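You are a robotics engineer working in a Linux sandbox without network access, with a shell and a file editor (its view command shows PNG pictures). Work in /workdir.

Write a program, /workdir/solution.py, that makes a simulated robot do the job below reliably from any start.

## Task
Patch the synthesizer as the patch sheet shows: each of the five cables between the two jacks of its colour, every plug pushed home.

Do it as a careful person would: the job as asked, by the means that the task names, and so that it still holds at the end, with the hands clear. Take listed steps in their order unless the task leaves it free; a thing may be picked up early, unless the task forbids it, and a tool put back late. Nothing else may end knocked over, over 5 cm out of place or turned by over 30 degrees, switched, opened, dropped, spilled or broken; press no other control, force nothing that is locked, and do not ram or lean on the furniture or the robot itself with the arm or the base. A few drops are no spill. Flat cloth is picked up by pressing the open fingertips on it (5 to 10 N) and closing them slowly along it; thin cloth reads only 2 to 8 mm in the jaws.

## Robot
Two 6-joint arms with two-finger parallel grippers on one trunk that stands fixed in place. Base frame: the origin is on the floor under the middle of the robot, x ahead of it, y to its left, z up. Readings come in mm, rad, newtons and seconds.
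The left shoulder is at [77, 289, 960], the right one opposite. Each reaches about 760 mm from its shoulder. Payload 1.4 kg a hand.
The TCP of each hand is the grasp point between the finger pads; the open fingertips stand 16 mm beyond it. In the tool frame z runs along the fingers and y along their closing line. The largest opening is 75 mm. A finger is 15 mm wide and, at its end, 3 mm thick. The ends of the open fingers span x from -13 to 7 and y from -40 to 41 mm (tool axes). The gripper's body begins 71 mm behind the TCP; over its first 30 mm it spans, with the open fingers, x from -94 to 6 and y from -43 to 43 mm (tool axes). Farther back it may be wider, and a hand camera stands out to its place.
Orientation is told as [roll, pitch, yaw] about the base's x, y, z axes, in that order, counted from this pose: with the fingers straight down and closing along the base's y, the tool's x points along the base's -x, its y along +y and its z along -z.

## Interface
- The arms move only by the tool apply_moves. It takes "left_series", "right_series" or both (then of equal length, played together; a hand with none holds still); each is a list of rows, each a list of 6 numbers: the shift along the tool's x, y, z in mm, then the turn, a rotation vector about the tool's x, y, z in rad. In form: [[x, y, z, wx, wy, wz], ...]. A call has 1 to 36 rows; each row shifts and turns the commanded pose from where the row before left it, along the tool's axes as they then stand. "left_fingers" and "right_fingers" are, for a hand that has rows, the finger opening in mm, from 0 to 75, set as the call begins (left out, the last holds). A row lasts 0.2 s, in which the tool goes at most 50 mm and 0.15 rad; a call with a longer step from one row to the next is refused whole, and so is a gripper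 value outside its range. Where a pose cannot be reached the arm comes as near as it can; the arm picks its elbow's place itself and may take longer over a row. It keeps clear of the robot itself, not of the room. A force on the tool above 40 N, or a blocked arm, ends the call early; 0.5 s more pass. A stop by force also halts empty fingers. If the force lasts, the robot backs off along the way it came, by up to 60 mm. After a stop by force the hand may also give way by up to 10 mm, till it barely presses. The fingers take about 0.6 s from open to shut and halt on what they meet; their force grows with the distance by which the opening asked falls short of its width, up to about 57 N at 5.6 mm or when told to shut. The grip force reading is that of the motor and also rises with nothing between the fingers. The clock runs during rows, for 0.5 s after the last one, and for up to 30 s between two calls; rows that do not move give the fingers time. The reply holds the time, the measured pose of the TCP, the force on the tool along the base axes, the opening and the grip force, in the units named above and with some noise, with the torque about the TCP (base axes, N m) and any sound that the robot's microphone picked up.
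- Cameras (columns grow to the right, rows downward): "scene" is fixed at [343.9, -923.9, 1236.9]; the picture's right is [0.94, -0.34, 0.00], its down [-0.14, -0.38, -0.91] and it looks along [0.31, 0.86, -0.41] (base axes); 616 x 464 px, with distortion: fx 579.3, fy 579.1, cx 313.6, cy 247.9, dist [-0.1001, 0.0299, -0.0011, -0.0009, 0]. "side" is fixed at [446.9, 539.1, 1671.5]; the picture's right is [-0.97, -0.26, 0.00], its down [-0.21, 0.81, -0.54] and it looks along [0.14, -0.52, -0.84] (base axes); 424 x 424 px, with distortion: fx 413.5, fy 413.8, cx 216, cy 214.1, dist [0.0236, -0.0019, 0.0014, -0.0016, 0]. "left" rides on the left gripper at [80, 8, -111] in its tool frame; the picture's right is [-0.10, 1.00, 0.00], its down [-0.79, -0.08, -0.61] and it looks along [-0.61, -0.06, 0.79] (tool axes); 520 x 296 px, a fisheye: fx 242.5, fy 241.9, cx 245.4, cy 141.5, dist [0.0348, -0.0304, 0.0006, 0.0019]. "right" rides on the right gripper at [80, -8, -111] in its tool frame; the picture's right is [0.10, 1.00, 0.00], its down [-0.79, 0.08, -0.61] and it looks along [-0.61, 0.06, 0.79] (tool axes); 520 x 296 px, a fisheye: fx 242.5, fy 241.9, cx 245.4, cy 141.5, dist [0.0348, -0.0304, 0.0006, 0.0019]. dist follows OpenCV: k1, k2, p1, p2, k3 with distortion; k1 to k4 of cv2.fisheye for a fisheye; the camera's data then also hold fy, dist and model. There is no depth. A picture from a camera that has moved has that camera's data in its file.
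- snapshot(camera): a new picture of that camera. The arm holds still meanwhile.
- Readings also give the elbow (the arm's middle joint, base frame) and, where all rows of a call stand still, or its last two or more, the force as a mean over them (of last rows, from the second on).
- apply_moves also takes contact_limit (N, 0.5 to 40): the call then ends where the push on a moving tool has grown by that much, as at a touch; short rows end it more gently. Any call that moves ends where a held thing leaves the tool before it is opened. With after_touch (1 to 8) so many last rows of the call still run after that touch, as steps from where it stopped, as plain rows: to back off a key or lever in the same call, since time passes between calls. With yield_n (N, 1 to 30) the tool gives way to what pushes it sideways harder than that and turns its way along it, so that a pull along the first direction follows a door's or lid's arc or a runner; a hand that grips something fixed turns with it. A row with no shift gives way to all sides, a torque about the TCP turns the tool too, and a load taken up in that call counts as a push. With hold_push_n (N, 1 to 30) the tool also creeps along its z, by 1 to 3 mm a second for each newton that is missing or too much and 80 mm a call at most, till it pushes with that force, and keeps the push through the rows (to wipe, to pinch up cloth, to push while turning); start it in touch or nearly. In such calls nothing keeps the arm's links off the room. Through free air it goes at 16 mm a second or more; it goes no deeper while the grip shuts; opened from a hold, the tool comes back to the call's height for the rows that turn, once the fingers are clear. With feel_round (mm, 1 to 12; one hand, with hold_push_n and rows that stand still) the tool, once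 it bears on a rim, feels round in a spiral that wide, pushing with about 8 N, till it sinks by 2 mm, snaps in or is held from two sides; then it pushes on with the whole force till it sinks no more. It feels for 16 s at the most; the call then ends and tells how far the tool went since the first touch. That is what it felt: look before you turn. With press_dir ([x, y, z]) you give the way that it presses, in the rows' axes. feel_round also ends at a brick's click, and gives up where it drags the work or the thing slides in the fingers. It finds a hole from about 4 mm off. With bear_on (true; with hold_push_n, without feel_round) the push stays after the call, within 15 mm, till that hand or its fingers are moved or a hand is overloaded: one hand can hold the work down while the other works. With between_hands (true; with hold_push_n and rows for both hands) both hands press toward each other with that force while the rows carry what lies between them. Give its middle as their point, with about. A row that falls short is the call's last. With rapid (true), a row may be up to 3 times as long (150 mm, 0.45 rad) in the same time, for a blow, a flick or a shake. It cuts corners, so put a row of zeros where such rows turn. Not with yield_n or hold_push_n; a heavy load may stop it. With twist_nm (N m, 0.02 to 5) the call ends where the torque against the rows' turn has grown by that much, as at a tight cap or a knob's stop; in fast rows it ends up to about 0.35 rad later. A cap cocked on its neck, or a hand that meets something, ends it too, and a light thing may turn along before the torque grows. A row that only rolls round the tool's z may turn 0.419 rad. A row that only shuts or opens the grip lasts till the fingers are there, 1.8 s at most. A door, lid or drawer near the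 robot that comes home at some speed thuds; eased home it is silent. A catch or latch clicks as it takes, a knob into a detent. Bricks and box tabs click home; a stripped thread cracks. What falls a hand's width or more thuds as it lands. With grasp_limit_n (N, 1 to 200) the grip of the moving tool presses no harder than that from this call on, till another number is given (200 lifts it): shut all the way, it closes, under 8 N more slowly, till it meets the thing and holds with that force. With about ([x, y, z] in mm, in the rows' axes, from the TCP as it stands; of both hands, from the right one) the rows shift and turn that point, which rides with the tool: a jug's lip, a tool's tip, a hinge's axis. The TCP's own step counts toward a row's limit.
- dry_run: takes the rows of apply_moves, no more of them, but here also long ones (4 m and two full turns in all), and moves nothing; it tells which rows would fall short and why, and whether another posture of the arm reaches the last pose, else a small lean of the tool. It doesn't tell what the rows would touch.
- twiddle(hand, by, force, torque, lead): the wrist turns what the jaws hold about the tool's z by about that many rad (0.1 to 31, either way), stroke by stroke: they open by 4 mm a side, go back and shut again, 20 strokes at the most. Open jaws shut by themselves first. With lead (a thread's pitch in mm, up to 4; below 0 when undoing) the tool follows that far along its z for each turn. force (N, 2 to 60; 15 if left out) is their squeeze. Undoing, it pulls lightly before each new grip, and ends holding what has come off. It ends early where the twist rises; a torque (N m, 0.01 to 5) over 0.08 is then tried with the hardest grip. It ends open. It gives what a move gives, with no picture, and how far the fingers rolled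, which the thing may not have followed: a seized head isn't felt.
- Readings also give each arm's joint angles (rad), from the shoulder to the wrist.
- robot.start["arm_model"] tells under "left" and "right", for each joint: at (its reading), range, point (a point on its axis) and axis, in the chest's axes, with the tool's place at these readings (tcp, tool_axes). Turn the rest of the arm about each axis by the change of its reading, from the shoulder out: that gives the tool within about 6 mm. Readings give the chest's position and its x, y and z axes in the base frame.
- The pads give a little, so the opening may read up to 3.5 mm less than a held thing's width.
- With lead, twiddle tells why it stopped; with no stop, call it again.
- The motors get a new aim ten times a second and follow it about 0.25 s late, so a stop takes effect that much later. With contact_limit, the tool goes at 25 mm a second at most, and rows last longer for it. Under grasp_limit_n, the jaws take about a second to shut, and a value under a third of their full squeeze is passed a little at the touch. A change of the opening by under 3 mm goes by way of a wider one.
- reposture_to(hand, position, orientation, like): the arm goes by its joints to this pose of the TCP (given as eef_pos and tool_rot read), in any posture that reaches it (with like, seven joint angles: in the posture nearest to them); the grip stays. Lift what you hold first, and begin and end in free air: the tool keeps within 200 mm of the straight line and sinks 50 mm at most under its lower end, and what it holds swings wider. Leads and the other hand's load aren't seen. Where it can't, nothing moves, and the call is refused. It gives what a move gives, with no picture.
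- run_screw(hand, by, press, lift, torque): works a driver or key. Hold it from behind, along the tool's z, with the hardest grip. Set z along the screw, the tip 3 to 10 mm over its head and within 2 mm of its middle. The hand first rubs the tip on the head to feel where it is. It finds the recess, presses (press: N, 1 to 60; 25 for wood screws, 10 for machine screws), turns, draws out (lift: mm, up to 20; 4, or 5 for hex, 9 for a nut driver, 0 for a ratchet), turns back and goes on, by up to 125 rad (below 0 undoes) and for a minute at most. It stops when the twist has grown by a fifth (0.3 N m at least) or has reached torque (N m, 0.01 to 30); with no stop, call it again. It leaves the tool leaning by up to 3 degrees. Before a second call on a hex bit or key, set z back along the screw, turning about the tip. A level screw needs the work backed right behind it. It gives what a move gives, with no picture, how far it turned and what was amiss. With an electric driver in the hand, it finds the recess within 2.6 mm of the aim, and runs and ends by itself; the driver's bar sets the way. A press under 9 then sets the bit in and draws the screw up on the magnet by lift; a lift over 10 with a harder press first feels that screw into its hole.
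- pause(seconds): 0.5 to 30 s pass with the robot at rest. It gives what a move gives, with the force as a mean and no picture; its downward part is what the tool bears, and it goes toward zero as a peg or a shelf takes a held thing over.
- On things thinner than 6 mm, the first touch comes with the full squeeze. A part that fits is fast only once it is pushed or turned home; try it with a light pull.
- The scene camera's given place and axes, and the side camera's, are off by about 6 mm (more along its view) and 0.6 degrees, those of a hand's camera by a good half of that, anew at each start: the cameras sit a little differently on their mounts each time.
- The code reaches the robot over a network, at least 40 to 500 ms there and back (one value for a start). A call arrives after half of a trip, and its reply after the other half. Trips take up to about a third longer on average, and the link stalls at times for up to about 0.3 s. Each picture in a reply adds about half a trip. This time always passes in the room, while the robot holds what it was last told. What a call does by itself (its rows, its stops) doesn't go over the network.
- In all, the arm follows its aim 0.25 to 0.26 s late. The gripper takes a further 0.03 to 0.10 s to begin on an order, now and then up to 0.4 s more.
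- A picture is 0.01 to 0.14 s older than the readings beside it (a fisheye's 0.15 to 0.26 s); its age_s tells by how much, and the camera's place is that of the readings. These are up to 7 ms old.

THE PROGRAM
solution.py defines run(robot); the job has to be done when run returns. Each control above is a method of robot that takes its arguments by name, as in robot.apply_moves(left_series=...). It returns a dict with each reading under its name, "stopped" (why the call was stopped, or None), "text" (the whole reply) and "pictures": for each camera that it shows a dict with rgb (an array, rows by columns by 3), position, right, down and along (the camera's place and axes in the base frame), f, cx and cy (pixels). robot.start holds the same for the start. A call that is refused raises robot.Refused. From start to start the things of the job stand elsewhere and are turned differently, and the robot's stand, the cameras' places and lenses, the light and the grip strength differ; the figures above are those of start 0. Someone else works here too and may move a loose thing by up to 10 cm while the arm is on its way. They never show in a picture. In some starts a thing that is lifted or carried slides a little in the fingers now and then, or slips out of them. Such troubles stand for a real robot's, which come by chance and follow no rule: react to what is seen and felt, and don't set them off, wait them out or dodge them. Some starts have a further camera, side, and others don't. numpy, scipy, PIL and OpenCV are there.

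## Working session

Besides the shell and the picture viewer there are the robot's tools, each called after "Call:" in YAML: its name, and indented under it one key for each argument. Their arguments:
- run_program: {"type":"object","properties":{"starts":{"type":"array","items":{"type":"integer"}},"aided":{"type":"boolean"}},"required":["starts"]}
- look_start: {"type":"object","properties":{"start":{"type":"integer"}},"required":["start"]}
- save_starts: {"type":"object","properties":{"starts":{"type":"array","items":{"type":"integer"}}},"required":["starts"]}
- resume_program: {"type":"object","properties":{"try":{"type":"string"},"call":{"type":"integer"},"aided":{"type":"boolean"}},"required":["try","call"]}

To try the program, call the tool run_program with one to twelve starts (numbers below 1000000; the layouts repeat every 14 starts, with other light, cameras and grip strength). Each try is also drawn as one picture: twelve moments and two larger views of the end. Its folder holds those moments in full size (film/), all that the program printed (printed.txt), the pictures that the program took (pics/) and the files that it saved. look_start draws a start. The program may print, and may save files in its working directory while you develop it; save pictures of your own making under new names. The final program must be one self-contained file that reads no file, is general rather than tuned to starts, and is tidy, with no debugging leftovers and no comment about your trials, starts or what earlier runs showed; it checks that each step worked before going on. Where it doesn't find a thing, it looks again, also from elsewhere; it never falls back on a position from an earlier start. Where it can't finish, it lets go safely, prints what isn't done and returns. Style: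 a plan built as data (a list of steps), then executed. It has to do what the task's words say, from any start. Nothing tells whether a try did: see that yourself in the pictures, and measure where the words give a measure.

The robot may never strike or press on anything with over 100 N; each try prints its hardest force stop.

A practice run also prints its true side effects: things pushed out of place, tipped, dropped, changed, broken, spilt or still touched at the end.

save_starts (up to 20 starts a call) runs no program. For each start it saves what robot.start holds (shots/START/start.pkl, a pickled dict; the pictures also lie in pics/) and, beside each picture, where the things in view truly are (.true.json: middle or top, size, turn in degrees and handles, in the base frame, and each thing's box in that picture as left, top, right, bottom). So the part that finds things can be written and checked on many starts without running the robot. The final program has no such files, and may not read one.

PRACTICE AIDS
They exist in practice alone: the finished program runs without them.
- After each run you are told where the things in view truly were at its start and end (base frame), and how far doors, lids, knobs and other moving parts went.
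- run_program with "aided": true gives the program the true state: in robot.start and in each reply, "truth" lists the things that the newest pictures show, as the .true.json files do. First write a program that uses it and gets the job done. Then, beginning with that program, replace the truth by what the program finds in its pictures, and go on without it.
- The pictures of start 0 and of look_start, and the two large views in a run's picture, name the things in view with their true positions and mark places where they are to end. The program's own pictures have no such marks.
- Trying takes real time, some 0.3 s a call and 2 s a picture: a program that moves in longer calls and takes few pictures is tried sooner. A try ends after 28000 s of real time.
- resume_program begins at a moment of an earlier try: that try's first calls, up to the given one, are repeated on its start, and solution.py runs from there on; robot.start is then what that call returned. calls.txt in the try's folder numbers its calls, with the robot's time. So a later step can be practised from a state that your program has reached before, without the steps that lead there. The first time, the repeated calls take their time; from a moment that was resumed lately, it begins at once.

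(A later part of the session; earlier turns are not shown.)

```bash
cd /workdir; cat src/f_plan.py
```

```text
# ---------------------------------------------------------------- grasps
# A plug's pose has its origin at the pin's tip and its z axis toward the cable. In a grasp its y axis is the
# closing line, and lean is the angle from the pin to the fingers (above 0 with the camera on the pin's side).

FINGERS_FROM = 24.  # from the pin's tip to where the fingers begin
STEEP = rad(60)
SEATING_LEANS = range(45, 81, 5)
AJAR, NARROW, WIDE = 17., 20., 28.
HANGING_LEG = 225.  # how far the pins hang below the middle of their cable
CABLE_DROP, CABLE_BEND = 321., 68.  # a cable that hangs from a plug: its straight part with the other plug, and its bend
DIRECT_REACH = 570.  # from a shoulder, seen from above: no direct grasp is possible beyond
SWING = .7  # the share of the angle to its cable by which a plug swings when it is let go
STAND_OFF = Pose([0, 0, -55])  # from where a hand comes to the pin that it is to hold
LANE = 70.  # how far apart the plugs of a cable are laid
FREE = np.array([[-100., -600.], [250., 600.]])  # the part of the table on which things may be laid (table frame)

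# How a plug may be let go (degrees): the rise of its cable's end, and the hand's roll about it.
LAY_POSTURES = [(0, 0), (-20, 0), (20, 0), (0, -20), (0, 20), (-35, 0), *itertools.product((30, 60), (0, -30, 30, -60, 60, -90, 90))]

Seat = namedtuple("Seat", "cost turn mouth")
Relay = namedtuple("Relay", "plug held helper")  # a plug in the air, its new hold, and the other hand's pose in its frame
Haul = namedtuple("Haul", "path lay other cost", defaults=[0])  # the path lays a hanging plug as other; then comes the held one


def cheapest(options, judge, most):
    """The least cost and its result, or None, for options that come with rising costs; judge gives an added cost and a result."""
    least, best = np.inf, None
    for cost, option in itertools.islice(options, most):
        if cost + 1 > least:
            break
        extra, result = judge(option) or (np.inf, None)
        if cost + extra < least:
            least, best = cost + extra, result
    log(f"    cheapest {least:.1f}")  # DEV
    return least, best


@functools.cache
def layings():
    """All places and headings in which a plug might be laid, from above in the panel frame."""
    x, y, turn = np.array(list(itertools.product(range(-83, 240, 20), range(-576, 577, 24), rad(range(-180, 180, 15))))).T
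    return np.c_[x, y], np.c_[np.cos(turn), np.sin(turn)]


def nearness(course, others):
    """For courses of points (points by courses by 2), how near each comes to any of the others."""
    if not len(others):
        return np.full(course.shape[1], 999.)
    return KDTree(others).query(course)[0].min(0)


def plug_pose(tip, back, roll=0.):
    """With no roll, the y axis is level and the x axis points down."""
    across = unit(np.cross(UP, back)) if abs(back[2]) < .999 else np.array([0., 1., 0.])
    across = rot(np.asarray(back) * roll) @ across
    return Pose(tip, np.array([np.cross(across, back), across, back]).T)


@functools.lru_cache(maxsize=1000)
def in_hand(lean, bite=PLUG_RADIUS):
    """A plug's pose in the tool frame when the fingertips reach past its axis by bite.

    A hold that is too flat for a jack leaves room for the other hand at the pin.
    """
    axes, side = rot([0, np.pi + lean, 0]), np.sign(lean)
    corners = finger_corners(1, 0)[0] @ axes
    begin = FINGERS_FROM + (5 + bite * np.tan(lean - np.pi / 2) if lean > rad(88) else 0)
    return Pose(axes @ [side * ((side * corners[:, 0]).max() - bite), 0, corners[:, 2].min() - begin], axes)


def pin_hold(lean, turn):
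    """The pose, in a plug's frame, of a hand that holds its pin with this lean, turned so far round it."""
    axes = rot([0, 0, turn]) @ rot([0, np.pi + lean, 0]).T
    inner_corner = finger_corners(1, 0)[0].min(0)
    return Pose(4 * heading(turn) + (PIN - 1) * UP - axes @ inner_corner, axes)


def swing(held, wanted):
    """The poses, in a plug's frame, through which an open hand goes from one hold to another."""
    leans = np.linspace(lean_of(held), lean_of(wanted), 5)[1:-1]
    return [held.inv(), *(in_hand(lean, 4).inv() for lean in leans), wanted.inv()]


def hands_clash(hand, pose, opening, other_pose, other_opening):
    """Whether the two hands get in each other's way so."""
    (mine, r, tips), (theirs, s, _) = (hand_shape(name, NARROW) for name in (hand, HANDS[hand == "left"]))
    gaps = cdist(pose @ mine, other_pose @ theirs) - r[:, None] - s
    hands = ((pose, opening), (other_pose, other_opening))
    for (first, width), (second, other_width) in (hands, hands[::-1]):
        edges = np.concatenate([np.linspace(*finger_corners(side, width)[:2], 20) for side in (-1, 1)])
        if inside_hand(second.inv() @ first @ edges, other_width, 2.5).any():
            return True
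    return gaps[~(tips[:, None] & tips)].min() < 14


def lean_of(held):
    return np.arctan2(-held.R[0, 2], -held.R[2, 2])


def squared(held):
    """The same hold with the plug lying flat between the jaws."""
    axes = rot([0, np.pi + lean_of(held), 0])
    return Pose(held @ (PIN * UP) - axes @ (PIN * UP), axes)


def fingertips(opening):
    return np.concatenate([finger_corners(side, opening)[0] for side in (-1, 1)])


def tips_at(point, axes):
    """The tool's pose with these axes that has the lowest part of the shut fingertips at this point."""
    tips = fingertips(0) @ axes.T
    return Pose(point - tips[tips[:, 2] < tips[:, 2].min() + .5].mean(0), axes)


class Touch:
    """A pose of a hand with its fingertips on the ground, or height above it."""

    def __init__(self, bench, arm, tool, opening, cost=0., height=0., away=UP):
        self.bench, self.arm, self.tool, self.opening = bench, arm, tool, opening
        self.cost, self.height, self.away = cost, height, away

    def hover(self, height=40.):
        """A pose to come from and to go back to, pitched as little as the wrist allows; or None."""
        outward = heading(azimuth(self.tool.p - SHOULDER[self.arm.hand]))
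        for pitch, way in itertools.product(rad([0, 6, 12, 18]), (-self.tool.R[:, 2], self.away, UP)):
            pose = Pose(self.tool.p + height * way, rot(pitch * np.cross(outward, UP)) @ self.tool.R)
            if (way[2] > .3 and self.bench.can_take(self.arm, pose, self.opening)
                    and min(self.bench.clearance(self.arm, pose, self.opening)) > 3):
                return pose
        return None


class Grasp(Touch):
    """A way for an arm to take a plug where it lies; the closing jaws turn the plug by skew.

    Where the plug is off the ground the fingers go deeper, by spare at most; the lower finger keeps nearer to it.
    """

    def __init__(self, bench, arm, plug, lean, roll=0., skew=0., spare=0.):
        self.plug, self.lean, self.roll, self.skew, self.spare, self.direct = plug, lean, roll, skew, spare, False
        self.point, back = plug.at(FINGERS_FROM + 5), rot([0, 0, skew]) @ plug.back
        pose = plug_pose(self.point - (FINGERS_FROM + 5) * back, back, roll + np.pi * (lean < 0))
        tool = pose @ in_hand(lean).inv()
        height = (tool @ fingertips(2 * PLUG_RADIUS))[:, 2].min() - min(bench.ground(self.point), plug.lowest())
        self.bite = PLUG_RADIUS + min(height, 0) / max(abs(pose.R[2, 0]), .3)
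        self.deeper = min(max(height, 0) / max(-tool.R[2, 2], .3), spare)
        self.held = in_hand(lean, round(self.bite, 1)).shifted([0, 0, -self.deeper])
        tool = (pose @ self.held.inv()).shifted(tool.R[:, 1] * np.clip(6 * tool.R[2, 1], -3, 3))
        super().__init__(bench, arm, tool, WIDE, 0., height + self.deeper * tool.R[2, 2], -np.sign(lean) * pose.R[:, 0])

    def again(self, plug):
        """The same grasp for a plug that lies a little differently."""
        grasp = Grasp(self.bench, self.arm, plug, self.lean, self.roll, self.skew, self.spare)
        grasp.opening, grasp.direct = self.opening, self.direct
        return grasp


class Planner(Sight):
    """Chooses how to take, lay down and put in plugs."""

    def room_for(self, touch, spare=3.):
        """The hand's least clearance at this touch; below 0 if the arm cannot take it."""
        arm = touch.arm
        if not self.can_take(arm, touch.tool, touch.opening, spare):
            return -1
        on_case = self.ground(touch.tool @ [0, 0, 16]) > self.mat
        tips, rest = self.clearance(arm, touch.tool.shifted(10.5 * on_case * UP), touch.opening)
        room = min(3 * tips - 6, rest - 5)
        return room if room < 0 or touch.hover() else -1

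    # -- seating

    def seat_for(self, arm, held, jack, turns=rad(np.arange(-82.5, 83, 7.5)), slants=(0,)):
        """The plug's best pose at the jack's mouth for this hold, with its cost; or None."""
        place, front, seats = self.panel @ jack_place(jack), azimuth(self.panel.R[:, 0]), []
        for slant, turn in itertools.product(slants, turns):
            mouth = Pose(place, rot([0, 0, front + turn]) @ rot([0, slant, 0]))
            home, entered, high = (mouth.shifted(h * UP) @ held.inv() for h in (HOME, ENTERED, 40))
            if self.can_take(arm, home, NARROW, 10, .1) and self.can_take(arm, high, NARROW, 5, .05):
                tips, rest = self.clearance(arm, entered, NARROW)
                if tips > 1.5 and rest > 1:
                    cost = abs(turn) + .7 * abs(arm.joints(home)[4]) + 8 / min(rest + 4, 25) + 5 / min(tips, 9)
                    seats.append(Seat(cost + 30 * abs(slant), turn, mouth))
        return min(seats, key=lambda seat: seat.cost, default=None)

    def seating_costs(self, jack):
        """What it costs to put a plug into this jack, for each hand and lean (degrees) that can; more with no lean to spare."""
        seats = {(hand, lean): self.seat_for(arm, in_hand(rad(lean)), jack)
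                 for hand, arm in self.arms.items() for lean in (*SEATING_LEANS, 85)}
        return {(hand, lean): seat.cost + 2 * abs(rad(lean) - STEEP) + 2.5 * (lean > 75)
                + 1.2 * (not seats[hand, lean + 5]) + .8 * (not seats[hand, min(lean + 10, 85)])
                for (hand, lean), seat in seats.items() if seat and lean in SEATING_LEANS}

    # -- taking a plug

    def choose_grasp(self, plug, seating, clutter, hands=HANDS):
        """The best way to take a plug, or None. A direct grasp can go into the jack as it is."""
        flat, options, best = max(1 - 1.5 * abs(plug.back[2]), 0), [], None
        rolls = range(-45, 46, 5) if flat > .5 else range(-180, 180, 15)
        leans = [*SEATING_LEANS, *range(90, 141, 10), *range(-40, -141, -10)]
        for hand, lean, roll, skew in itertools.product(hands, leans, rolls, range(-36, 37, 12)):
            if norm(plug.middle - SHOULDER[hand]) < 800:
                anew = 8 + abs(abs(lean) - 80) / 60 + 3 * (lean < 0) + 3 * all(key[0] != hand for key in seating)
                cost = seating.get((hand, lean), anew) + abs(roll) * flat / 40 + abs(skew) / 15
                options.append((cost, hand, lean, roll, skew))
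        for cost, hand, lean, roll, skew in sorted(options):
            if best and cost > best.cost:
                break
            arm, deepest = self.arms[hand], None
            for spare, (opening, extra) in itertools.product((7, 2, -2), ((WIDE, 0), (NARROW, 1.5))):
                grasp = Grasp(self, arm, plug, rad(lean), rad(roll), rad(skew), spare)
                grasp.opening, deepest = opening + abs(skew) / 6, deepest or grasp
                bite = grasp.bite + min(spare, 0)
                grasp.direct = (hand, lean) in seating and bite > 3.5
                grasp.cost = cost + .7 * (PLUG_RADIUS - bite) + 4 * ((hand, lean) in seating and not grasp.direct)
                grasp.cost += extra + (deepest.deeper - grasp.deeper) / 6
                if grasp is deepest and (best and grasp.cost > best.cost or not self.can_take(arm, grasp.tool, opening)):
                    break
                room = self.room_for(grasp) if bite > .8 and not (best and grasp.cost > best.cost) else -1
                if room >= 0:
                    in_the_way = min(inside_hand(grasp.tool.inv() @ clutter, grasp.opening, 2.5).sum(), 30)
                    stretch = max(14 - inverse(hand, grasp.tool)[1], 0)
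                    in_loops = max(-5 - self.off_loops(arm, grasp.tool, grasp.opening), 0)
                    grasp.cost += in_the_way / 6 + 12 / (min(room, 20) + 3) - .5 + stretch / 8 + in_loops / 15
                    best = grasp if best is None or grasp.cost < best.cost else best
        if best:  # DEV
            log(f"grasp {best.arm.hand} lean {np.degrees(best.lean):.0f} roll {np.degrees(best.roll):.0f} skew {np.degrees(best.skew):.0f} bite {best.bite:.1f} direct {best.direct} cost {best.cost:.1f} room {self.room_for(best):.1f} open {best.opening} deeper {best.deeper:.1f} clutter {inside_hand(best.tool.inv() @ clutter, best.opening, 2.5).sum()}/{len(clutter)}")  # DEV
        return best

    # -- a new grip in the air

    def free_in_air(self, arm, pose):
        """Whether the arm takes this pose at ease, with the hand well clear of everything."""
        return (self.can_take(arm, pose, WIDE, 15, .12) and min(self.clearance(arm, pose, WIDE)) > 25
                and self.off_loops(arm, pose, WIDE) > 5)

    def choose_relay(self, arm, held, seating, start, goal, anchor):
        """The cost and the way (or None) for the other hand to hold a plug by its pin while this one takes a better hold.

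        The plug is on its way from start to goal; anchor is where its other end is seated.
        """
        leans = {lean: cost for (hand, lean), cost in seating.items() if hand == arm.hand}
        if not leans or lean_of(held) < 0:
            return np.inf, None
        helper, side, wanted = self.other(arm), 1 if arm.hand == "right" else -1, in_hand(rad(min(leans, key=leans.get)), 8)
        tools, options = swing(held, wanted), []
        holds = [pin_hold(rad(lean), -side * rad(turn)) for turn in range(90, 181, 15) for lean in (135, 150, 120)]
        holds = [hold for hold in holds if not hands_clash(arm.hand, tools[0], 11, hold, AJAR)
                 and not any(hands_clash(arm.hand, tool, NARROW, hold, 3) for tool in tools)]
        tail, most = (start + 40 * UP, 370) if anchor is None else (anchor + 60 * UP, 250)
        places = self.panel @ np.array(list(itertools.product(range(-220, 21, 40), range(-280, 281, 40), range(120, 281, 40))))
        for place in places[(norm(places - tail) < most + 50) & (norm(places - SHOULDER[helper.hand]) < 680)] if holds else ():
            outward, detour = azimuth(place - SHOULDER[arm.hand]), norm(place - start) + norm(place - goal)
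            for yaw, tilt, roll in itertools.product(rad(range(-30, 46, 15)), rad((30, 50, 70)), rad((40, 65, 90))):
                options.append((detour / 150 + abs(yaw) / 2, (place, outward + side * yaw, tilt, side * roll)))

        def judge(option):
            place, yaw, tilt, roll = option
            plug = Pose(place, tool_axes(yaw, tilt) @ rot([0, 0, roll])) @ tools[2].inv()
< truncated lines 263-280 >
...e given from above in the panel frame, in the table frame."""
        moved = self.table.inv() @ self.panel
        return places @ moved.R[:2, :2].T + moved.p[:2]

    def footing(self, middles, backs):
        """What it costs to lay plugs so, for the edges near them; and which of them lie on the panel."""
        body = middles + np.array([-12, 12])[:, None, None] * backs
        case = box_distance(body, CASE[:, :2])
        mat, free = (box_distance(self.on_table(body), box) for box in (MAT[:, :2], FREE))
        on_panel = ((case < -12) & (body[..., 0] < KNOBS[0, 0] - 12)).all(0)
        beside = ((case > 24) & (abs(mat) > 19) & (free < 0)).all(0)
        cost = 60 / np.maximum(case.min(0) - 20, 1) + 20 / np.maximum(-free.max(0), 1)
        return np.where(on_panel, 0, np.where(beside, cost, np.inf)), on_panel

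    def laid(self, costs, middles, backs):
        """Plugs that lie so, each with its cost, the cheapest first."""
        for i in np.argsort(costs)[:np.isfinite(costs).sum()]:
            point = self.panel @ [*middles[i], 0]
            yield costs[i], Plug([*point[:2], self.ground(point) + PLUG_RADIUS], self.panel.R @ [*backs[i], 0])

    def stages(self, plug, goal, others, anchor):
        """Places to set this plug down on its way to the goal, clear of the others; anchor is where its other end is seated.

        Each comes as the plug that is set down and the plug as it lies once it has swung toward its cable.
        """
        middles, backs = layings()
        start, goal, tail = self.from_above([plug.middle, goal, plug.at(190) if anchor is None else anchor])
        costs, on_panel = self.footing(middles, backs)
        costs[cdist(middles, self.from_above(list(SHOULDER.values()))).min(1) > DIRECT_REACH + 60] = np.inf
        on_nut = nearness(middles + np.array([-10, 0, 10])[:, None, None] * backs, JACK_PLACES[:, :2]) < 17
        costs += np.where(on_panel & on_nut, np.inf, 4 * on_panel)
        costs += norm(middles - start) / 150 + norm(middles - goal) / 200
        bearing = np.arctan2(*backs.T[::-1])
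        strain = wrap(np.arctan2(*(tail - middles).T[::-1]) - bearing)
        costs += 1.2 * abs(strain)
        span = norm(middles + 64 * backs - tail)
        if anchor is None:
            costs += np.maximum(span - 200, 0) / 50
        else:
            costs += np.where(span > 235, np.inf, abs(span - 175) / 40)
        for jack in self.seated:
            if norm(jack_place(jack)[:2] - tail) > 1:
                box = loop_box(jack)[:, :2]
                costs += (1 if box_crossed(box, start, goal) else 3) * box_crossed(box, start, middles)
        course = middles + np.array([-20, 20, 70])[:, None, None] * backs
        costs += np.maximum(65 - nearness(course, self.from_above(others)), 0) / 10
        bearing = bearing + SWING * strain
        swung = self.laid(costs, middles, np.c_[np.cos(bearing), np.sin(bearing)])
        return ((cost, (put, lying)) for (cost, put), (_, lying) in zip(self.laid(costs, middles, backs), swung))

    def direct_take(self, plug, seating, skews):
        """The cost and the grasp with which a plug that lies so, give or take these skews, goes straight into its jack."""
        for (hand, lean), cost in sorted(seating.items(), key=lambda item: item[1]):
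            if norm((plug.middle - SHOULDER[hand])[:2]) < DIRECT_REACH:
                takes = (Grasp(self, self.arms[hand], plug, rad(lean), 0, skew) for skew in skews)
                if all(self.room_for(take) > 4 and self.off_loops(take.arm, take.tool, WIDE) > -5 for take in takes):
                    return cost - min(seating.values()), Grasp(self, self.arms[hand], plug, rad(lean))
        return None

    def within_grasp(self, plug, hands):
        """Whether one of these hands can easily take a plug that lies so, if only to lay it down elsewhere."""
        grasps = (Grasp(self, self.arms[hand], plug, rad(lean)) for hand in hands for lean in (90, 105, 120))
        return any(self.room_for(grasp, 15) > 12 and self.off_loops(grasp.arm, grasp.tool, WIDE) > -5 for grasp in grasps)

    def lay_as(self, arm, lean, plug, postures):
        """The cost and the grasp in which a plug that is held with this lean is laid so, flat if that can be."""
        for rise, roll in rad(postures):
            lift = max(MIDDLE * np.sin(rise) + PIN_RADIUS, (MIDDLE - PLUG_LENGTH) * np.sin(rise) + 3, PLUG_RADIUS) - PLUG_RADIUS
            lay = Grasp(self, arm, Plug(plug.middle + lift * UP, plug.back + np.tan(rise) * UP), lean, roll)
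            if self.room_for(lay) > 12 and self.off_loops(arm, lay.tool, WIDE) > -5:
                return 2 * abs(rise) + 2 * abs(roll), lay
        return None

    def choose_lay(self, arm, lean, seating, stages):
        """The cost and the grasp (or None) in which to lay down a plug that is held with this lean, for a better grasp."""
        def judge(stage):
            put, lying = stage
            take = self.direct_take(lying, seating, (0,))
            handy = take or self.within_grasp(lying, {hand for hand, _ in seating})
            lay = handy and self.lay_as(arm, lean, put, LAY_POSTURES)
            if not lay:
                return None
            tolerant = take and self.direct_take(lying, seating, (0, -.25, .25))
            return lay[0] + (tolerant[0] if tolerant else take[0] + 2.5 if take else 6), lay[1]

        cost, lay = cheapest(stages, judge, 1500)
        if lay: log("stage", told(self, lay), f"cost {cost:.1f}")  # DEV
        return cost, lay

    # -- laying a whole cable out

    def lanes(self, goal, others, staying, panel_is_free):
        """Places to lay a cable out in a U, as a plug midway between its two; its way to the goal should miss what is staying."""
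        middles, backs = layings()
        aside, goal = LANE / 2 * backs @ [[0, 1], [-1, 0]], self.from_above(goal)
        (costs, on_panel), (more, also) = (self.footing(middles + side * aside, backs) for side in (-1, 1))
        course = np.array([middles + ahead * backs + side * aside for ahead in (-24, 20, 60, 100, 140, 170) for side in (-1, 1)])
        from_case, room = box_distance(course, CASE[:, :2]), nearness(course, self.from_above(others))
        clear = np.where(on_panel & also, panel_is_free & (from_case.max(0) < 0) & (course[..., 0].max(0) < KNOBS[0, 0]),
                         (from_case.min(0) > 15) & (box_distance(self.on_table(course), FREE).max(0) < 0)
                         & (abs(middles[:, 1]) > CASE[1, 1] + LANE))
        costs += more + norm(middles - goal) / 100 + 8 * on_panel + np.maximum(70 - room, 0) / 15
        costs += 10 * (nearness(np.linspace(middles, np.tile(goal, (len(middles), 1)), 20), self.from_above(staying)) < 25)
        return self.laid(np.where(clear & (room > 35), costs, np.inf), middles, backs)

    def lane_plugs(self, lane, seating):
        """The two plugs of a lane and what it will cost to take them; or None."""
        plugs, total = [], 0
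        for side in (-1, 1):
            point = lane.middle + side * LANE / 2 * np.cross(UP, lane.back)
            plug = Plug([*point[:2], self.ground(point) + PLUG_RADIUS], lane.back)
            take = self.direct_take(plug, seating, (0, -.2, .2))
            if not take and not self.within_grasp(plug, HANDS):
                return None
            plugs.append(plug)
            total += min(take[0] / 2, 1.5) if take else 2
        return total, plugs

    def hemmed_in(self, plug):
        """Whether a plug lies on the synthesizer, or before or behind it."""
        return abs(self.from_above(plug.middle)[1]) < CASE[1, 1] + 20

    def lies_behind(self, plug):
        return self.hemmed_in(plug) and self.from_above(plug.middle)[0] > CASE[1, 0]

    def hang_over(self, arm, held, like, points):
        """Poses, turned little from this one, in which the pin at the far end of the held plug's cable hangs at these points."""
        outward = heading(azimuth(points[0] - SHOULDER[arm.hand]))
        for pitch, yaw in sorted(itertools.product((0, .2, .4, .6, .8, 1, -.3), (0, -.3, .3, -.6, .6)), key=norm):
            axes = rot(pitch * np.cross(outward, UP)) @ rot(yaw * UP) @ like.R
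            back = axes @ held.R[:, 2]
            half = np.arccos(-back[2]) / 2
            fall = CABLE_BEND * (np.sin(half) * unit(back * [1, 1, 0]) - np.cos(half) * UP) - CABLE_DROP * UP
            poses = [Pose(point - fall - axes @ (held @ [0, 0, PLUG_LENGTH]), axes) for point in points]
            if all(self.can_take(arm, pose, 12, 6, .06) for pose in poses):
                return poses
        return None

    def choose_haul(self, arm, held, seating, lanes):
        """How to lay out a cable that hangs from its held plug; or None."""
        def judge(lane):
            cost, plugs = self.lane_plugs(lane, seating) or (0, [])
            for plug, other in itertools.permutations(plugs, 2):
                lay = self.lay_as(arm, lean_of(held), plug, LAY_POSTURES)
                points = [other.tip + ahead * lane.back + rise * UP
                          for ahead, rise in ((0, 90), (0, 25), (0, -10), (35, -45), (85, -95), (135, -145))]
                path = lay and self.hang_over(arm, held, lay[1].tool, points)
                if path:
                    return cost + lay[0], Haul(path, lay[1], other)
            return None

        cost, haul = cheapest(lanes, judge, 1500)
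        if haul: log("haul", told(self, haul.lay), "other", self.from_above(haul.other.middle), f"cost {cost:.1f}")  # DEV
        return haul and haul._replace(cost=cost)

    # -- taking a cable

    def pinch_at(self, arm, point, tangent):
        """The best way to close the fingertips on a cable on the mat, or None."""
        point, best = np.r_[point[:2], self.mat], None
        for turn in rad(np.arange(-60, 61, 7.5)):
            yaw = azimuth(point - SHOULDER[arm.hand]) + turn
            skew = np.arcsin(abs(np.cross(heading(yaw), tangent)[2]))
            for tilt in rad(np.arange(12, 57, 4)) if skew < rad(42) else ():
                touch = Touch(self, arm, tips_at(point, tool_axes(yaw, tilt)), WIDE)
                room = self.room_for(touch, 6)
                if room >= 3:
                    touch.cost = 2 * skew + tilt + 12 / (min(room, 20) + 3)
                    best = touch if best is None or touch.cost < best.cost else best
                    break
        return best

    def choose_pinch(self, points, tangents, off_middle):
        """The best way to take a cable near its middle, or None."""
        pinches = []
        for i, arm in itertools.product(np.flatnonzero(off_middle < 22), self.arms.values()):
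            pinch = self.pinch_at(arm, points[i], tangents[i])
            if pinch:
                pinch.cost += off_middle[i] / 10
                pinches.append(pinch)
        best = min(pinches, key=lambda pinch: pinch.cost, default=None)
        if best:  # DEV
            log(f"pinch {best.arm.hand} at {self.panel.inv() @ best.tool @ [6, 0, 16]} tilt {np.degrees(np.arccos(-best.tool.R[2, 2])):.0f} yaw {np.degrees(azimuth(best.tool.R[:, 2])):.0f} cost {best.cost:.1f} room {self.room_for(best):.0f}")  # DEV
        return best

    def choose_drag(self, points, off_middle):
        """Touches along which a fingertip, set down inside the bend of a cable, draws it nearer; or None."""
        options = []
        for i, arm, turn, length in itertools.product(np.flatnonzero(off_middle < 40), self.arms.values(),
                                                      rad(np.arange(-75, 76, 15)), (70, 100, 130)):
            shoulder, inward = SHOULDER[arm.hand], points[norm(points - points[i]) < 50].mean(0) - points[i]
            way = heading(azimuth(shoulder - points[i]) + turn)
            start, end = (np.r_[(points[i] + ahead * way)[:2], self.mat] for ahead in (-14, length))
            room = box_distance(self.panel.inv() @ np.linspace(start, end, 6), CASE).min()
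            if (norm(points - start).min() > 11 and unit(inward) @ way < -.3 and room > 45
                    and box_distance((self.table.inv() @ end)[:2], MAT[:, :2]) < -30 and norm(start - shoulder) < 755):
                cost = off_middle[i] / 15 + norm(start - shoulder) / 30 + norm(end - shoulder) / 20 + 150 / room + length / 60
                options.append((cost, arm, start, end))
        for _, arm, start, end in sorted(options, key=lambda option: option[0])[:120]:
            outward = azimuth(start - SHOULDER[arm.hand])
            ways = itertools.product(rad([0, -15, 15]), rad(range(15, 66, 5)), rad(range(-80, 81, 20)))
            hooks = (tool_axes(outward + turn, tilt) @ rot([0, 0, roll])
                     for turn, tilt, roll in sorted(ways, key=lambda way: abs(way[0]) + way[1] + abs(way[2])))
            hooks = (axes for axes in hooks if self.room_for(Touch(self, arm, tips_at(start, axes), 0), 4) >= 0)
            for axes, upright in itertools.product(itertools.islice(hooks, 8), (.3, 0, .5)):
                path = [Touch(self, arm, tips_at(start + share * (end - start),
                                                 rot(share * upright * np.cross(UP, heading(outward))) @ axes), 0)
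                        for share in np.linspace(0, 1, 16)]
                if all(self.room_for(touch) >= 0 for touch in path):
                    log(f"drag {arm.hand} from {self.panel.inv() @ start} to {self.panel.inv() @ end} tilt {np.degrees(np.arccos(-axes[2, 2])):.0f} roll {np.degrees(np.arcsin(axes[2, 1])):.0f} upright {upright}")  # DEV
                    return path
        return None

    def choose_lane(self, pinch, seating, lanes):
        """The plugs of a cable that hangs from this pinch as they will lie, and poses that lay it out; or None."""
        arm, tilt = pinch.arm, np.arccos(-pinch.tool.R[2, 2])

        def judge(lane):
            cost, plugs = self.lane_plugs(lane, seating) or (0, [])
            first = lane.tip - PLUG_RADIUS * UP
            for turn, more in itertools.product(rad([90, -90, 75, -75, 60, -60, 45, -45]), (0, .2, .4)) if plugs else ():
                outward = heading(azimuth(first - SHOULDER[arm.hand]))
                axes = rot(more * np.cross(outward, UP)) @ tool_axes(azimuth(lane.back) + turn, tilt)
                path = [tips_at(first + ahead * lane.back + (HANGING_LEG - ahead) * UP, axes) for ahead in range(-20, 190, 25)]
                path.append(path[-1].shifted(20 * lane.back - 8 * UP))
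                if (all(self.can_take(arm, pose, WIDE) and min(self.clearance(arm, pose, WIDE)) > 12 for pose in path[::-1])
                        and Touch(self, arm, path[-1], WIDE).hover()):
                    return cost + 3 * abs(np.cos(turn)) + 2 * more, (plugs, path)
            return None

        _, lane = cheapest(lanes, judge, 1500)
        if lane: log("lane", [self.from_above(p.middle) for p in lane[0]], f"heading {np.degrees(azimuth(lane[0][0].back @ self.panel.R)):.0f} yaw {np.degrees(azimuth(lane[1][0].R[:, 2])):.0f}")  # DEV
        return lane
```

```bash
cd /workdir; sed -n 258,284p src/f_plan.py; echo -------; sed -n 1,400p src/g_work.py
```

```text
                options.append((detour / 150 + abs(yaw) / 2, (place, outward + side * yaw, tilt, side * roll)))

        def judge(option):
            place, yaw, tilt, roll = option
            plug = Pose(place, tool_axes(yaw, tilt) @ rot([0, 0, roll])) @ tools[2].inv()
            cable, ends = np.linspace(plug @ [0, 0, PLUG_LENGTH + 25], tail, 20), [plug @ tools[0], plug @ tools[-1]]
            if norm(cable[0] - tail) > most or not all(self.free_in_air(arm, tool) for tool in ends):
                return None
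            for rank, hold in enumerate(plug @ hold for hold in holds):
                if (self.free_in_air(helper, hold) and self.free_in_air(helper, hold @ STAND_OFF)
                        and all(self.links_apart(helper, helper.joints(hold), arm.joints(tool)) > 10 for tool in ends)):
                    fouled = sum(inside_hand(tool.inv() @ cable, 0, 12).sum() for tool in (*ends, hold))
                    return fouled / 2 + rank / 10 + max(norm(cable[0] - tail) - 230, 0) / 50, Relay(plug, wanted, holds[rank])
            return None

        cost, relay = cheapest(sorted(options, key=lambda option: option[0]), judge, 6000)
        if relay: log("relay", arm.hand, "at", self.panel.inv() @ relay.plug.p, "back", relay.plug.R[:, 2] @ self.panel.R, f"to {np.degrees(lean_of(wanted)):.0f} helper lean {np.degrees(np.arccos(-relay.helper.R[2, 2])):.0f} turn {np.degrees(azimuth(relay.helper.R[:, 2])):.0f} q", *[np.degrees(a.joints(relay.plug @ t)).round() for a, t in ((arm, tools[0]), (arm, tools[-1]), (helper, relay.helper))], f"cost {cost:.1f} of {len(holds)}")  # DEV
        return cost, relay

    # -- laying a plug down

    def on_table(self, places):
        """Places that are given from above in the panel frame, in the table frame."""
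        moved = self.table.inv() @ self.panel
        return places @ moved.R[:2, :2].T + moved.p[:2]

    def footing(self, middles, backs):
-------


# ---------------------------------------------------------------- the work

# Places round the synthesizer to look at for loose plugs (table frame).
ZONES = np.array([[-30, 280, -45], [-30, -280, -45], [175, -20, -45], [0, 0, 10], [-105, 0, -45],
                  [130, 260, -45], [130, -260, -45], [-30, 480, -45], [-30, -480, -45]])
# Where a sheet that stands behind the mat has its drawing.
SHEET = np.array([[400 + z / 2, y, z] for y in range(-240, 241, 60) for z in (20, 100, 180)])
HANGING = 470.  # how high a plug is lifted for its whole cable to hang
SURE_BITE = 2.3  # how far past a plug's axis the fingertips should reach
GENTLE_GRIP = 10  # newtons, for closing the jaws on the ground
UNSEEN, MISSING = 3., 99.  # what a plug's distance from home is taken to be if it cannot be seen, and if it is gone
# How a held plug may differ from what is expected: shifts along its axes, then its axis toward its x and y.
HOLD_SPREAD = np.array([3, 2.5, 5, .15, .03])
AIM = np.array([-.7, .5, 0])  # where the pin is set down: from the jack's middle away from the hand, and toward the other arm
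RUBS = (3.3, 5., 6.5)  # the circles in which it is then rubbed round

Way = namedtuple("Way", "cost grasp relay lay", defaults=[None] * 3)


def differs(eyes, spot, views):
    """From 0 to 1, how much a look from these eyes adds to the earlier looks at the spot."""
    angles = [np.arccos(np.clip(unit(eyes - spot) @ unit(view.pose.p - spot), -1, 1)) for view in views]
    return np.min([np.ones(len(eyes))] + [(angle / rad(45)) ** 2 for angle in angles], 0)


class Patcher(Planner):
    """Finds, takes and seats plugs."""

    def __init__(self, robot):
        super().__init__(robot)
        self.patch, self.order = {}, []  # the two jacks of each colour, and the order of the colours
        self.behind = set()  # the cables that are still to be brought out from behind the synthesizer
        self.lying = {colour: [] for colour in COLOURS}  # where loose plugs were last seen
        self.staged = {colour: [] for colour in COLOURS}  # where each cable's next plug has been laid so far
        self.strewn = {}  # points along each cable that has not been touched yet
        self.home, self.doubted = set(), Counter()  # the jacks whose plugs are home, and how often that was doubted
        self.checked = False  # whether all plugs have been looked at since the last was touched
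        self.held, self.spread = None, None  # the held plug's pose in the tool frame, and how unsure that is
        self.setbacks, self.moves = Counter(), Counter()  # for each colour: failed steps, and times it was laid anew
        self.strained = False  # whether the last push took more force than a plug needs
        self.dragged = False  # whether the last thing done to a whole cable was to drag it

    # -- finding

    def look_at(self, spot, views):
        """Add a picture of a spot on the table to these views, from a new direction."""
        earlier = [view for view in views if self.in_sight(view, spot[None])[0] and norm(view.pose.p - spot) < FARTHEST_LOOK]

        def worth(eyes, jacks):
            steepness = np.minimum(unit(eyes - spot)[:, 2] / .7, 1) ** 2
            return differs(eyes, spot, earlier) * steepness * (1 + np.minimum(jacks, 6) / 8) / np.maximum(norm(eyes - spot), 230)

        view = self.view_from_best(self.arms.values(), spot, worth)
        if view:
            views.append(view)

    def sheet_views(self):
        """Pictures in which the patch sheet may show: from the fixed cameras, then from the hands."""
        for arm in self.arms.values():
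            self.park(arm)
        yield from map(self.picture, self.fixed)
        for y, arm in itertools.product((0, 100, -100, 200, -200), self.arms.values()):
            poses = [self.panel @ Pose([x, y, z], tool_axes(rad(yaw), rad(tilt))) for x, z, yaw, tilt in itertools.product(
                (40, -40, -120), (130, 200), range(-60, 61, 10), (45, 60, 75))]
            poses = [pose for pose in poses if self.can_take(arm, pose, 12, 10, .1) and min(self.clearance(arm, pose, 12)) > 40]
            poses.sort(key=lambda pose: -in_open_view(arm.lens, arm.lens.project(self.table @ SHEET, pose @ arm.camera), 8).sum())
            self.park(self.other(arm))
            path = poses and self.route(arm, poses[0], 12)
            if path:
                arm.play(path, rest=2)
                yield self.picture(arm.hand)

    def read_sheet(self, views):
        """The two jacks of each colour."""
        patch = next(filter(None, map(read_drawing, itertools.chain(views, self.sheet_views()))), None)
        if patch is None:
            raise Trouble("the patch sheet cannot be read")
        return patch

    def survey(self):
        views = []
        for spot in self.table @ ZONES[[0, 2, 1]]:
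            for _ in range(2):
                self.look_at(spot, views)
        for colour in COLOURS:
            self.lying[colour] = self.loose_plugs(views, colour)
            self.strewn[colour] = self.cable_on_mat(views, colour, 1)[0]
            check_lying(self, colour, self.lying[colour])  # DEV
        for colour in COLOURS:
            if not self.lying[colour]:
                with contextlib.suppress(Trouble):
                    self.locate(colour)
        return views

    def locate(self, colour):
        """Look for a colour's loose plugs: where they were last seen, then all round. Gives the pictures."""
        spots, views = list(self.table @ ZONES), []
        if self.lying[colour]:
            last = np.mean([plug.middle for plug in self.lying[colour]], 0)
            spots = [last] + sorted(spots, key=lambda spot: norm(spot - last))
        for spot in spots:
            for _ in range(2):
                self.look_at(spot, views)
            plugs = self.loose_plugs(views[-6:], colour)
            if plugs and (plugs[-1].evidence < 1.25 or len(plugs) == 1 and self.anchor(colour) is None):
                self.look_at(plugs[-1].middle, views)
                plugs = self.loose_plugs(views[-6:], colour)
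            plugs = [plug for plug in plugs if plug.evidence > 1.1]
            check_lying(self, colour, plugs)  # DEV
            if plugs:
                self.lying[colour] = plugs
                return views[-6:]
        raise Trouble(f"no loose {colour} plug is in sight")

    def trace(self, colour, views):
        """Points along a loose cable, its direction at each, and about how far each is from its middle."""
        ends = [plug.middle for plug in self.lying[colour]]
        for least in (1, 2):
            points, tangents = self.cable_on_mat(views, colour, least)
            from_ends = cdist(points, ends).min(1)
            if least == 1 and len(points):
                for _ in range(2):
                    self.look_at(points[from_ends.argmax()], views)
        log("trace", len(points), len(points) and (from_ends.max(), self.panel.inv() @ points[from_ends.argmax()]))  # DEV
        return points, tangents, max(from_ends.max(initial=0), 150) - from_ends

    def anchor(self, colour):
        """Where a plug of this colour is seated, or None."""
        return next((self.panel @ jack_place(jack) for jack in self.seated if self.seated[jack] == colour), None)

    def litter(self, colours):
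        """Points on the loose plugs and cables of these colours."""
        points = [plug.at(s) for colour in colours for plug in self.lying[colour] for s in range(0, 200, 30)]
        return np.reshape(points + [point for colour in colours for point in self.strewn.get(colour, ())], (-1, 3))

    def stages_for(self, colour, jack, plug):
        """The places to lay this plug on its way to the jack."""
        own = [other.at(s) for other in self.lying[colour] for s in (0, 30) if norm(other.middle - plug.middle) > 45]
        others = np.vstack([self.litter(set(COLOURS) - {colour}), *own, *self.staged[colour]])
        return self.stages(plug, self.panel @ jack_place(jack), others, self.anchor(colour))

    def lanes_for(self, colour, panel_too=False):
        """The places to lay out the cable of this colour."""
        goal = self.panel @ np.mean([jack_place(jack) for jack in self.patch[colour]], 0)
        later = self.order[self.order.index(colour) + 1:]
        return self.lanes(goal, self.litter(set(COLOURS) - {colour}), self.litter(later), panel_too)

    # -- taking and laying down

    def refit(self, grasp, colour):
        """The grasp, corrected by a look from the hand that hovers over the plug."""
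        before = grasp.plug
        view = self.picture(grasp.arm.hand)
        view.doubt, view.spread = .3, 0

        def prior(plug):
            return np.r_[(plug.middle - before.middle) / [3, 3, 1], (plug.back - before.back) / [.15, .15, .05]]

        windows = [Window(view, colour, self.panel, before.middle)]
        plug = fit_plug(windows, before, prior)
        evidence = plug_evidence(windows, plug)
        log(f"refit by {plug.middle - before.middle} turn {np.degrees(wrap(azimuth(plug.back) - azimuth(before.back))):.0f} evidence {evidence:.2f} {windows[0].agreement(plug)}")  # DEV
        if evidence < -.4:
            raise Trouble("the plug is no longer where it was seen")
        refitted = grasp.again(plug)
        fits = evidence > .3 and self.can_take(grasp.arm, refitted.tool, grasp.opening, 0, 0) and refitted.hover()
        return refitted if fits else grasp

    def set_down(self, touch, force):
        """Bring the hand from its hover to a touch. Gives the shift that the command needs there."""
        arm, hover = touch.arm, touch.hover()
        near = touch.tool.nudged(.2 * hover.minus(touch.tool))
        arm.line(near, step=10, rest=2)
        trim = .7 * (near.p - arm.pose.p) * [1, 1, 0]
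        if arm.joints(touch.tool.shifted(trim - 2 * UP), 0, 0) is None:
            trim = np.zeros(3)
        target = touch.tool.shifted(trim)
        if touch.height < 1.5:
            target = arm.pressing(target.shifted(-2 * UP), [0, 0, 16], force)
        with contextlib.suppress(Trouble):
            arm.line(target, step=4, rest=2)
        log("set down off by", arm.pose.minus(touch.tool) * [1, 1, 1, 57, 57, 57])  # DEV
        return trim

    def take(self, grasp, colour):
        """Pick a plug up."""
        arm, plug = grasp.arm, grasp.plug
        self.park(self.other(arm))
        self.travel(arm, grasp.hover(), fingers=grasp.opening)
        grasp = self.refit(grasp, colour)
        self.set_down(grasp, 3)
        self.holder, self.trail = arm, [grasp.hover()]
        self.held, self.spread = grasp.held, HOLD_SPREAD * (1 + grasp.deeper / 13)
        arm.grip(0, GENTLE_GRIP)
        if not 7 < arm.opening < 14:
            opening = arm.opening
            self.let_go(arm, grasp.opening, grasp.hover())
            raise Trouble(f"the plug's body is not in the jaws (they read {opening:.1f} mm)")
        self.lying[colour] = [other for other in self.lying[colour] if other is not plug] or [plug]
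        self.strewn.pop(colour, None)
        arm.line(grasp.hover(), step=15, rest=2, grasp_limit_n=FULL_GRIP)
        check_hand(self, arm, colour, grasp.held)  # DEV
        self.check_grip()

    def check_grip(self):
        if not 7 < self.holder.opening < 14:
            raise Trouble("the plug has slipped")

    def let_go(self, arm, opening, backoff):
        arm.grip(opening)
        self.holder = self.held = None
        arm.line(backoff, step=12)

    def carry(self, colour, place, target):
        """Take the held plug to a pose over a place; over the top of the standing cables if its own has to span the panel."""
        arm, anchor = self.holder, self.anchor(colour)
        self.park(self.other(arm))
        if anchor is not None and self.ground(place) > self.mat and norm(anchor - place) > 2 * PITCH < norm(target.p - arm.pose.p):
            for pose in (arm.pose, target):
                way = (pose.p - anchor) * [1, 1, 0]
                high = Pose(anchor + way * min(1, 190 / norm(way)) + 215 * UP, pose.R)
                self.travel(arm, self.raised(arm, high, 0, 12), load=self.held.p)
                film(self)  # DEV
        self.travel(arm, target, load=self.held.p)
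        self.check_grip()

    def lay(self, lay, colour):
        """Lay the held plug down."""
        self.carry(colour, lay.point, lay.hover())
        self.set_down(lay, 1)
        self.let_go(lay.arm, NARROW, lay.hover())
        self.lying[colour] = [lay.plug]
        film(self)  # DEV

    def take_pin(self, helper, pinch, back):
        """Close the other hand on the pin of the held plug, drawing back along it while the jaws meet the body."""
        for step in (-3.5, 0, 3.5, 7):
            helper.approach(pinch.shifted(-step * back), -pinch.R[:, 2], 1.5)
            helper.grip(0)
            log("PIN", step, helper.opening)  # DEV
            if helper.opening < 6:
                break
            helper.grip(AJAR)
        if not .7 < helper.opening < 6:
            raise Trouble("the other hand does not get hold of the pin")

    def change_hold(self, relay, colour):
        """Take a new hold of the plug in the air, while the other hand has its pin."""
        arm, helper, hold = self.holder, self.other(self.holder), relay.helper
        self.carry(colour, relay.plug.p, relay.plug @ self.held.inv())
        plug = arm.pose @ self.held
        self.travel(helper, plug @ hold @ STAND_OFF, fingers=AJAR)
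        try:
            self.take_pin(helper, plug @ hold, plug.R[:, 2])
            film(self, helper); check_hand(self, arm, colour, self.held)  # DEV
            tools, self.holder = swing(self.held, relay.held), helper
            arm.grip(NARROW)
            plug = Pose(helper.pose @ hold.inv().p, helper.pose.R @ hold.R.T)
            arm.follow([plug @ tool for tool in tools[1:-1]], 10)
            for deeper in (0, 5):
                arm.approach(plug @ tools[-1] @ Pose([0, 0, deeper]), -plug.R[:, 0], 1.5)
                film(self, helper)  # DEV
                arm.grip(0)
                if 7 < arm.opening < 14:
                    self.holder, self.held, self.spread, self.trail = arm, relay.held, HOLD_SPREAD, [arm.aim]
                    break
                arm.grip(NARROW)
        finally:
            idle = self.other(self.holder)
            idle.grip(NARROW)
            idle.line(idle.pose @ STAND_OFF, step=12)
        check_hand(self, arm, colour, self.held)  # DEV
        self.check_grip()

    def bring_along(self, haul, colour):
        """Lift the held plug till its cable hangs, and lay the cable out, its other plug first."""
        arm = self.holder
        self.travel(arm, self.raised(arm, arm.pose, self.mat + HANGING - arm.pose.p[2], 12))
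        film(self)  # DEV
        self.travel(arm, haul.path[0])
        self.check_grip()
        self.lying[colour] = [haul.other]
        arm.line(haul.path[1], step=15, rest=8)
        film(self)  # DEV
        arm.follow(haul.path[2:], 15)
        self.trail = [arm.aim]
        film(self)  # DEV
        self.lay(haul.lay, colour)
        self.lying[colour].append(haul.other)

    def holds_cable(self, arm, colour):
        """Whether the jaws feel a cable, or the hand's camera sees it right at the fingertips."""
        if arm.opening > .6:
            return True
        view = self.picture(arm.hand)
        spots = arm.pose @ np.array(list(itertools.product(range(-4, 9, 2), range(-6, 7, 2), range(14, 24, 2))))
        log("holds", view.sample(view.colour(colour), view.project(spots)).mean())  # DEV
        return view.sample(view.colour(colour), view.project(spots)).mean() > .1

    def lay_by_the_middle(self, pinch, lane, colour):
        """Lift a loose cable by its middle and lay it out where its plugs are easy to take."""
        arm, (plugs, path) = pinch.arm, lane
        self.park(self.other(arm))
        self.travel(arm, pinch.hover(), fingers=pinch.opening)
        self.set_down(pinch, 6)
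        film(self, arm)  # DEV
        arm.grip(0)
        self.holder, self.trail = arm, [pinch.hover()]
        self.strewn.pop(colour, None)
        arm.line(pinch.hover(), step=10, rest=2)
        for pose in (pinch.tool, path[0]):
            self.travel(arm, self.raised(arm, pose, HANGING_LEG + 100 + self.mat - pose.p[2], 0))
            film(self)  # DEV
            if not self.holds_cable(arm, colour):
                self.holder = None
                raise Trouble("the cable does not hang from the fingertips")
        self.lying[colour] = plugs
        arm.line(path[0], step=15, rest=12)
        film(self)  # DEV
        arm.follow(path[1:], 15, rest=2)
        film(self)  # DEV
        self.let_go(arm, WIDE, Touch(self, arm, path[-1], WIDE).hover())
        film(self)  # DEV

    def drag(self, path):
        """Slide the shut fingertips over the mat, and a cable with them."""
        arm = path[0].arm
        self.park(self.other(arm))
        self.travel(arm, path[0].hover(), fingers=0)
        trim = self.set_down(path[0], 2)
        film(self, arm)  # DEV
        arm.play([arm.pressing(touch.tool.shifted(trim - 2 * UP), [0, 0, 16], 2) for touch in path[1:]], rest=2)
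        film(self, arm)  # DEV
        arm.line(path[-1].hover(), step=8)

    def move_by_cable(self, colour, seating, views, panel_too):
        """Lay a loose cable out by its middle, or else draw it nearer. Tells whether either could be done."""
        points, tangents, off_middle = self.trace(colour, views)
        pinch, drag = self.choose_pinch(points, tangents, off_middle), None
        lane = pinch and self.choose_lane(pinch, seating, self.lanes_for(colour, panel_too))
        if not pinch or pinch.cost > 2.4 - self.setbacks[colour] / 5 and not self.dragged:
            drag = self.choose_drag(points, off_middle)
        self.dragged = bool(drag)
        if drag:
            self.drag(drag)
        elif lane:
            self.lay_by_the_middle(pinch, lane, colour)
            self.moves[colour] += 1
        return bool(drag or lane)

    def lay_out(self, colour, seating, views, panel_too=False):
        """Take a step toward laying a loose cable out where its plugs are easy to take. Tells whether there was one."""
        ways = []
        for plug, hand in itertools.product(self.lying[colour], HANDS):
            grasp = self.choose_grasp(plug, {}, self.clutter(views, plug), [hand])
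            haul = grasp and self.choose_haul(grasp.arm, grasp.held, seating, self.lanes_for(colour, panel_too))
            ways += [(grasp, haul)] if haul else []
        grasp, haul = min(ways, key=lambda way: way[0].cost + way[1].cost / 2, default=(None, None))
        sure = haul and grasp.bite > SURE_BITE and self.setbacks[colour] % 3 < 2
        if not sure and self.move_by_cable(colour, seating, views, panel_too):
            return True
        if haul:
            self.take(grasp, colour)
            self.bring_along(haul, colour)
            self.moves[colour] += 1
        return bool(haul)

    def bring_out(self, colour, jack):
        """One try at getting a cable out from behind the synthesizer; the bare panel may serve to pass it from hand to hand.

        Tells whether it lies beside the synthesizer, or has to wait for room there.
        """
        seating = self.seating_costs(jack)
        if any(self.choose_haul(arm, in_hand(rad(100)), seating, self.lanes_for(colour)) for arm in self.arms.values()):
            views = self.locate(colour)
            if any(map(self.hemmed_in, self.lying[colour])):
                if not self.lay_out(colour, seating, views, all(self.ground(plug.middle) <= self.mat for plug in self.lying[colour])):
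                    raise Trouble(f"no hand gets at the {colour} cable")
                return False
        self.behind.remove(colour)
        return True

    def way_from(self, grasp, colour, jack, seating):
        """The best way from this grasp to the jack: straight, by a new hold in the air, or by laying the plug down."""
        cost, place = grasp.cost + 5 * (grasp.bite < SURE_BITE), self.panel @ jack_place(jack)
        if grasp.direct:
            return Way(cost, grasp)
        more, relay = self.choose_relay(grasp.arm, grasp.held, seating, grasp.point, place, self.anchor(colour))
        if relay and self.setbacks[colour] % 4 < 3:
            return Way(cost + more - 2, grasp, relay=relay)
        more, lay = self.choose_lay(grasp.arm, grasp.lean, seating, self.stages_for(colour, jack, grasp.plug))
        return Way(cost + more + 3, grasp, lay=lay)

    def fetch(self, colour, jack):
        """Take a plug so that it can go into the jack, or else make that easier. Tells whether a plug is held."""
        seating, place, loose = self.seating_costs(jack), self.panel @ jack_place(jack), self.anchor(colour) is None
        try:
            views = self.locate(colour)
```

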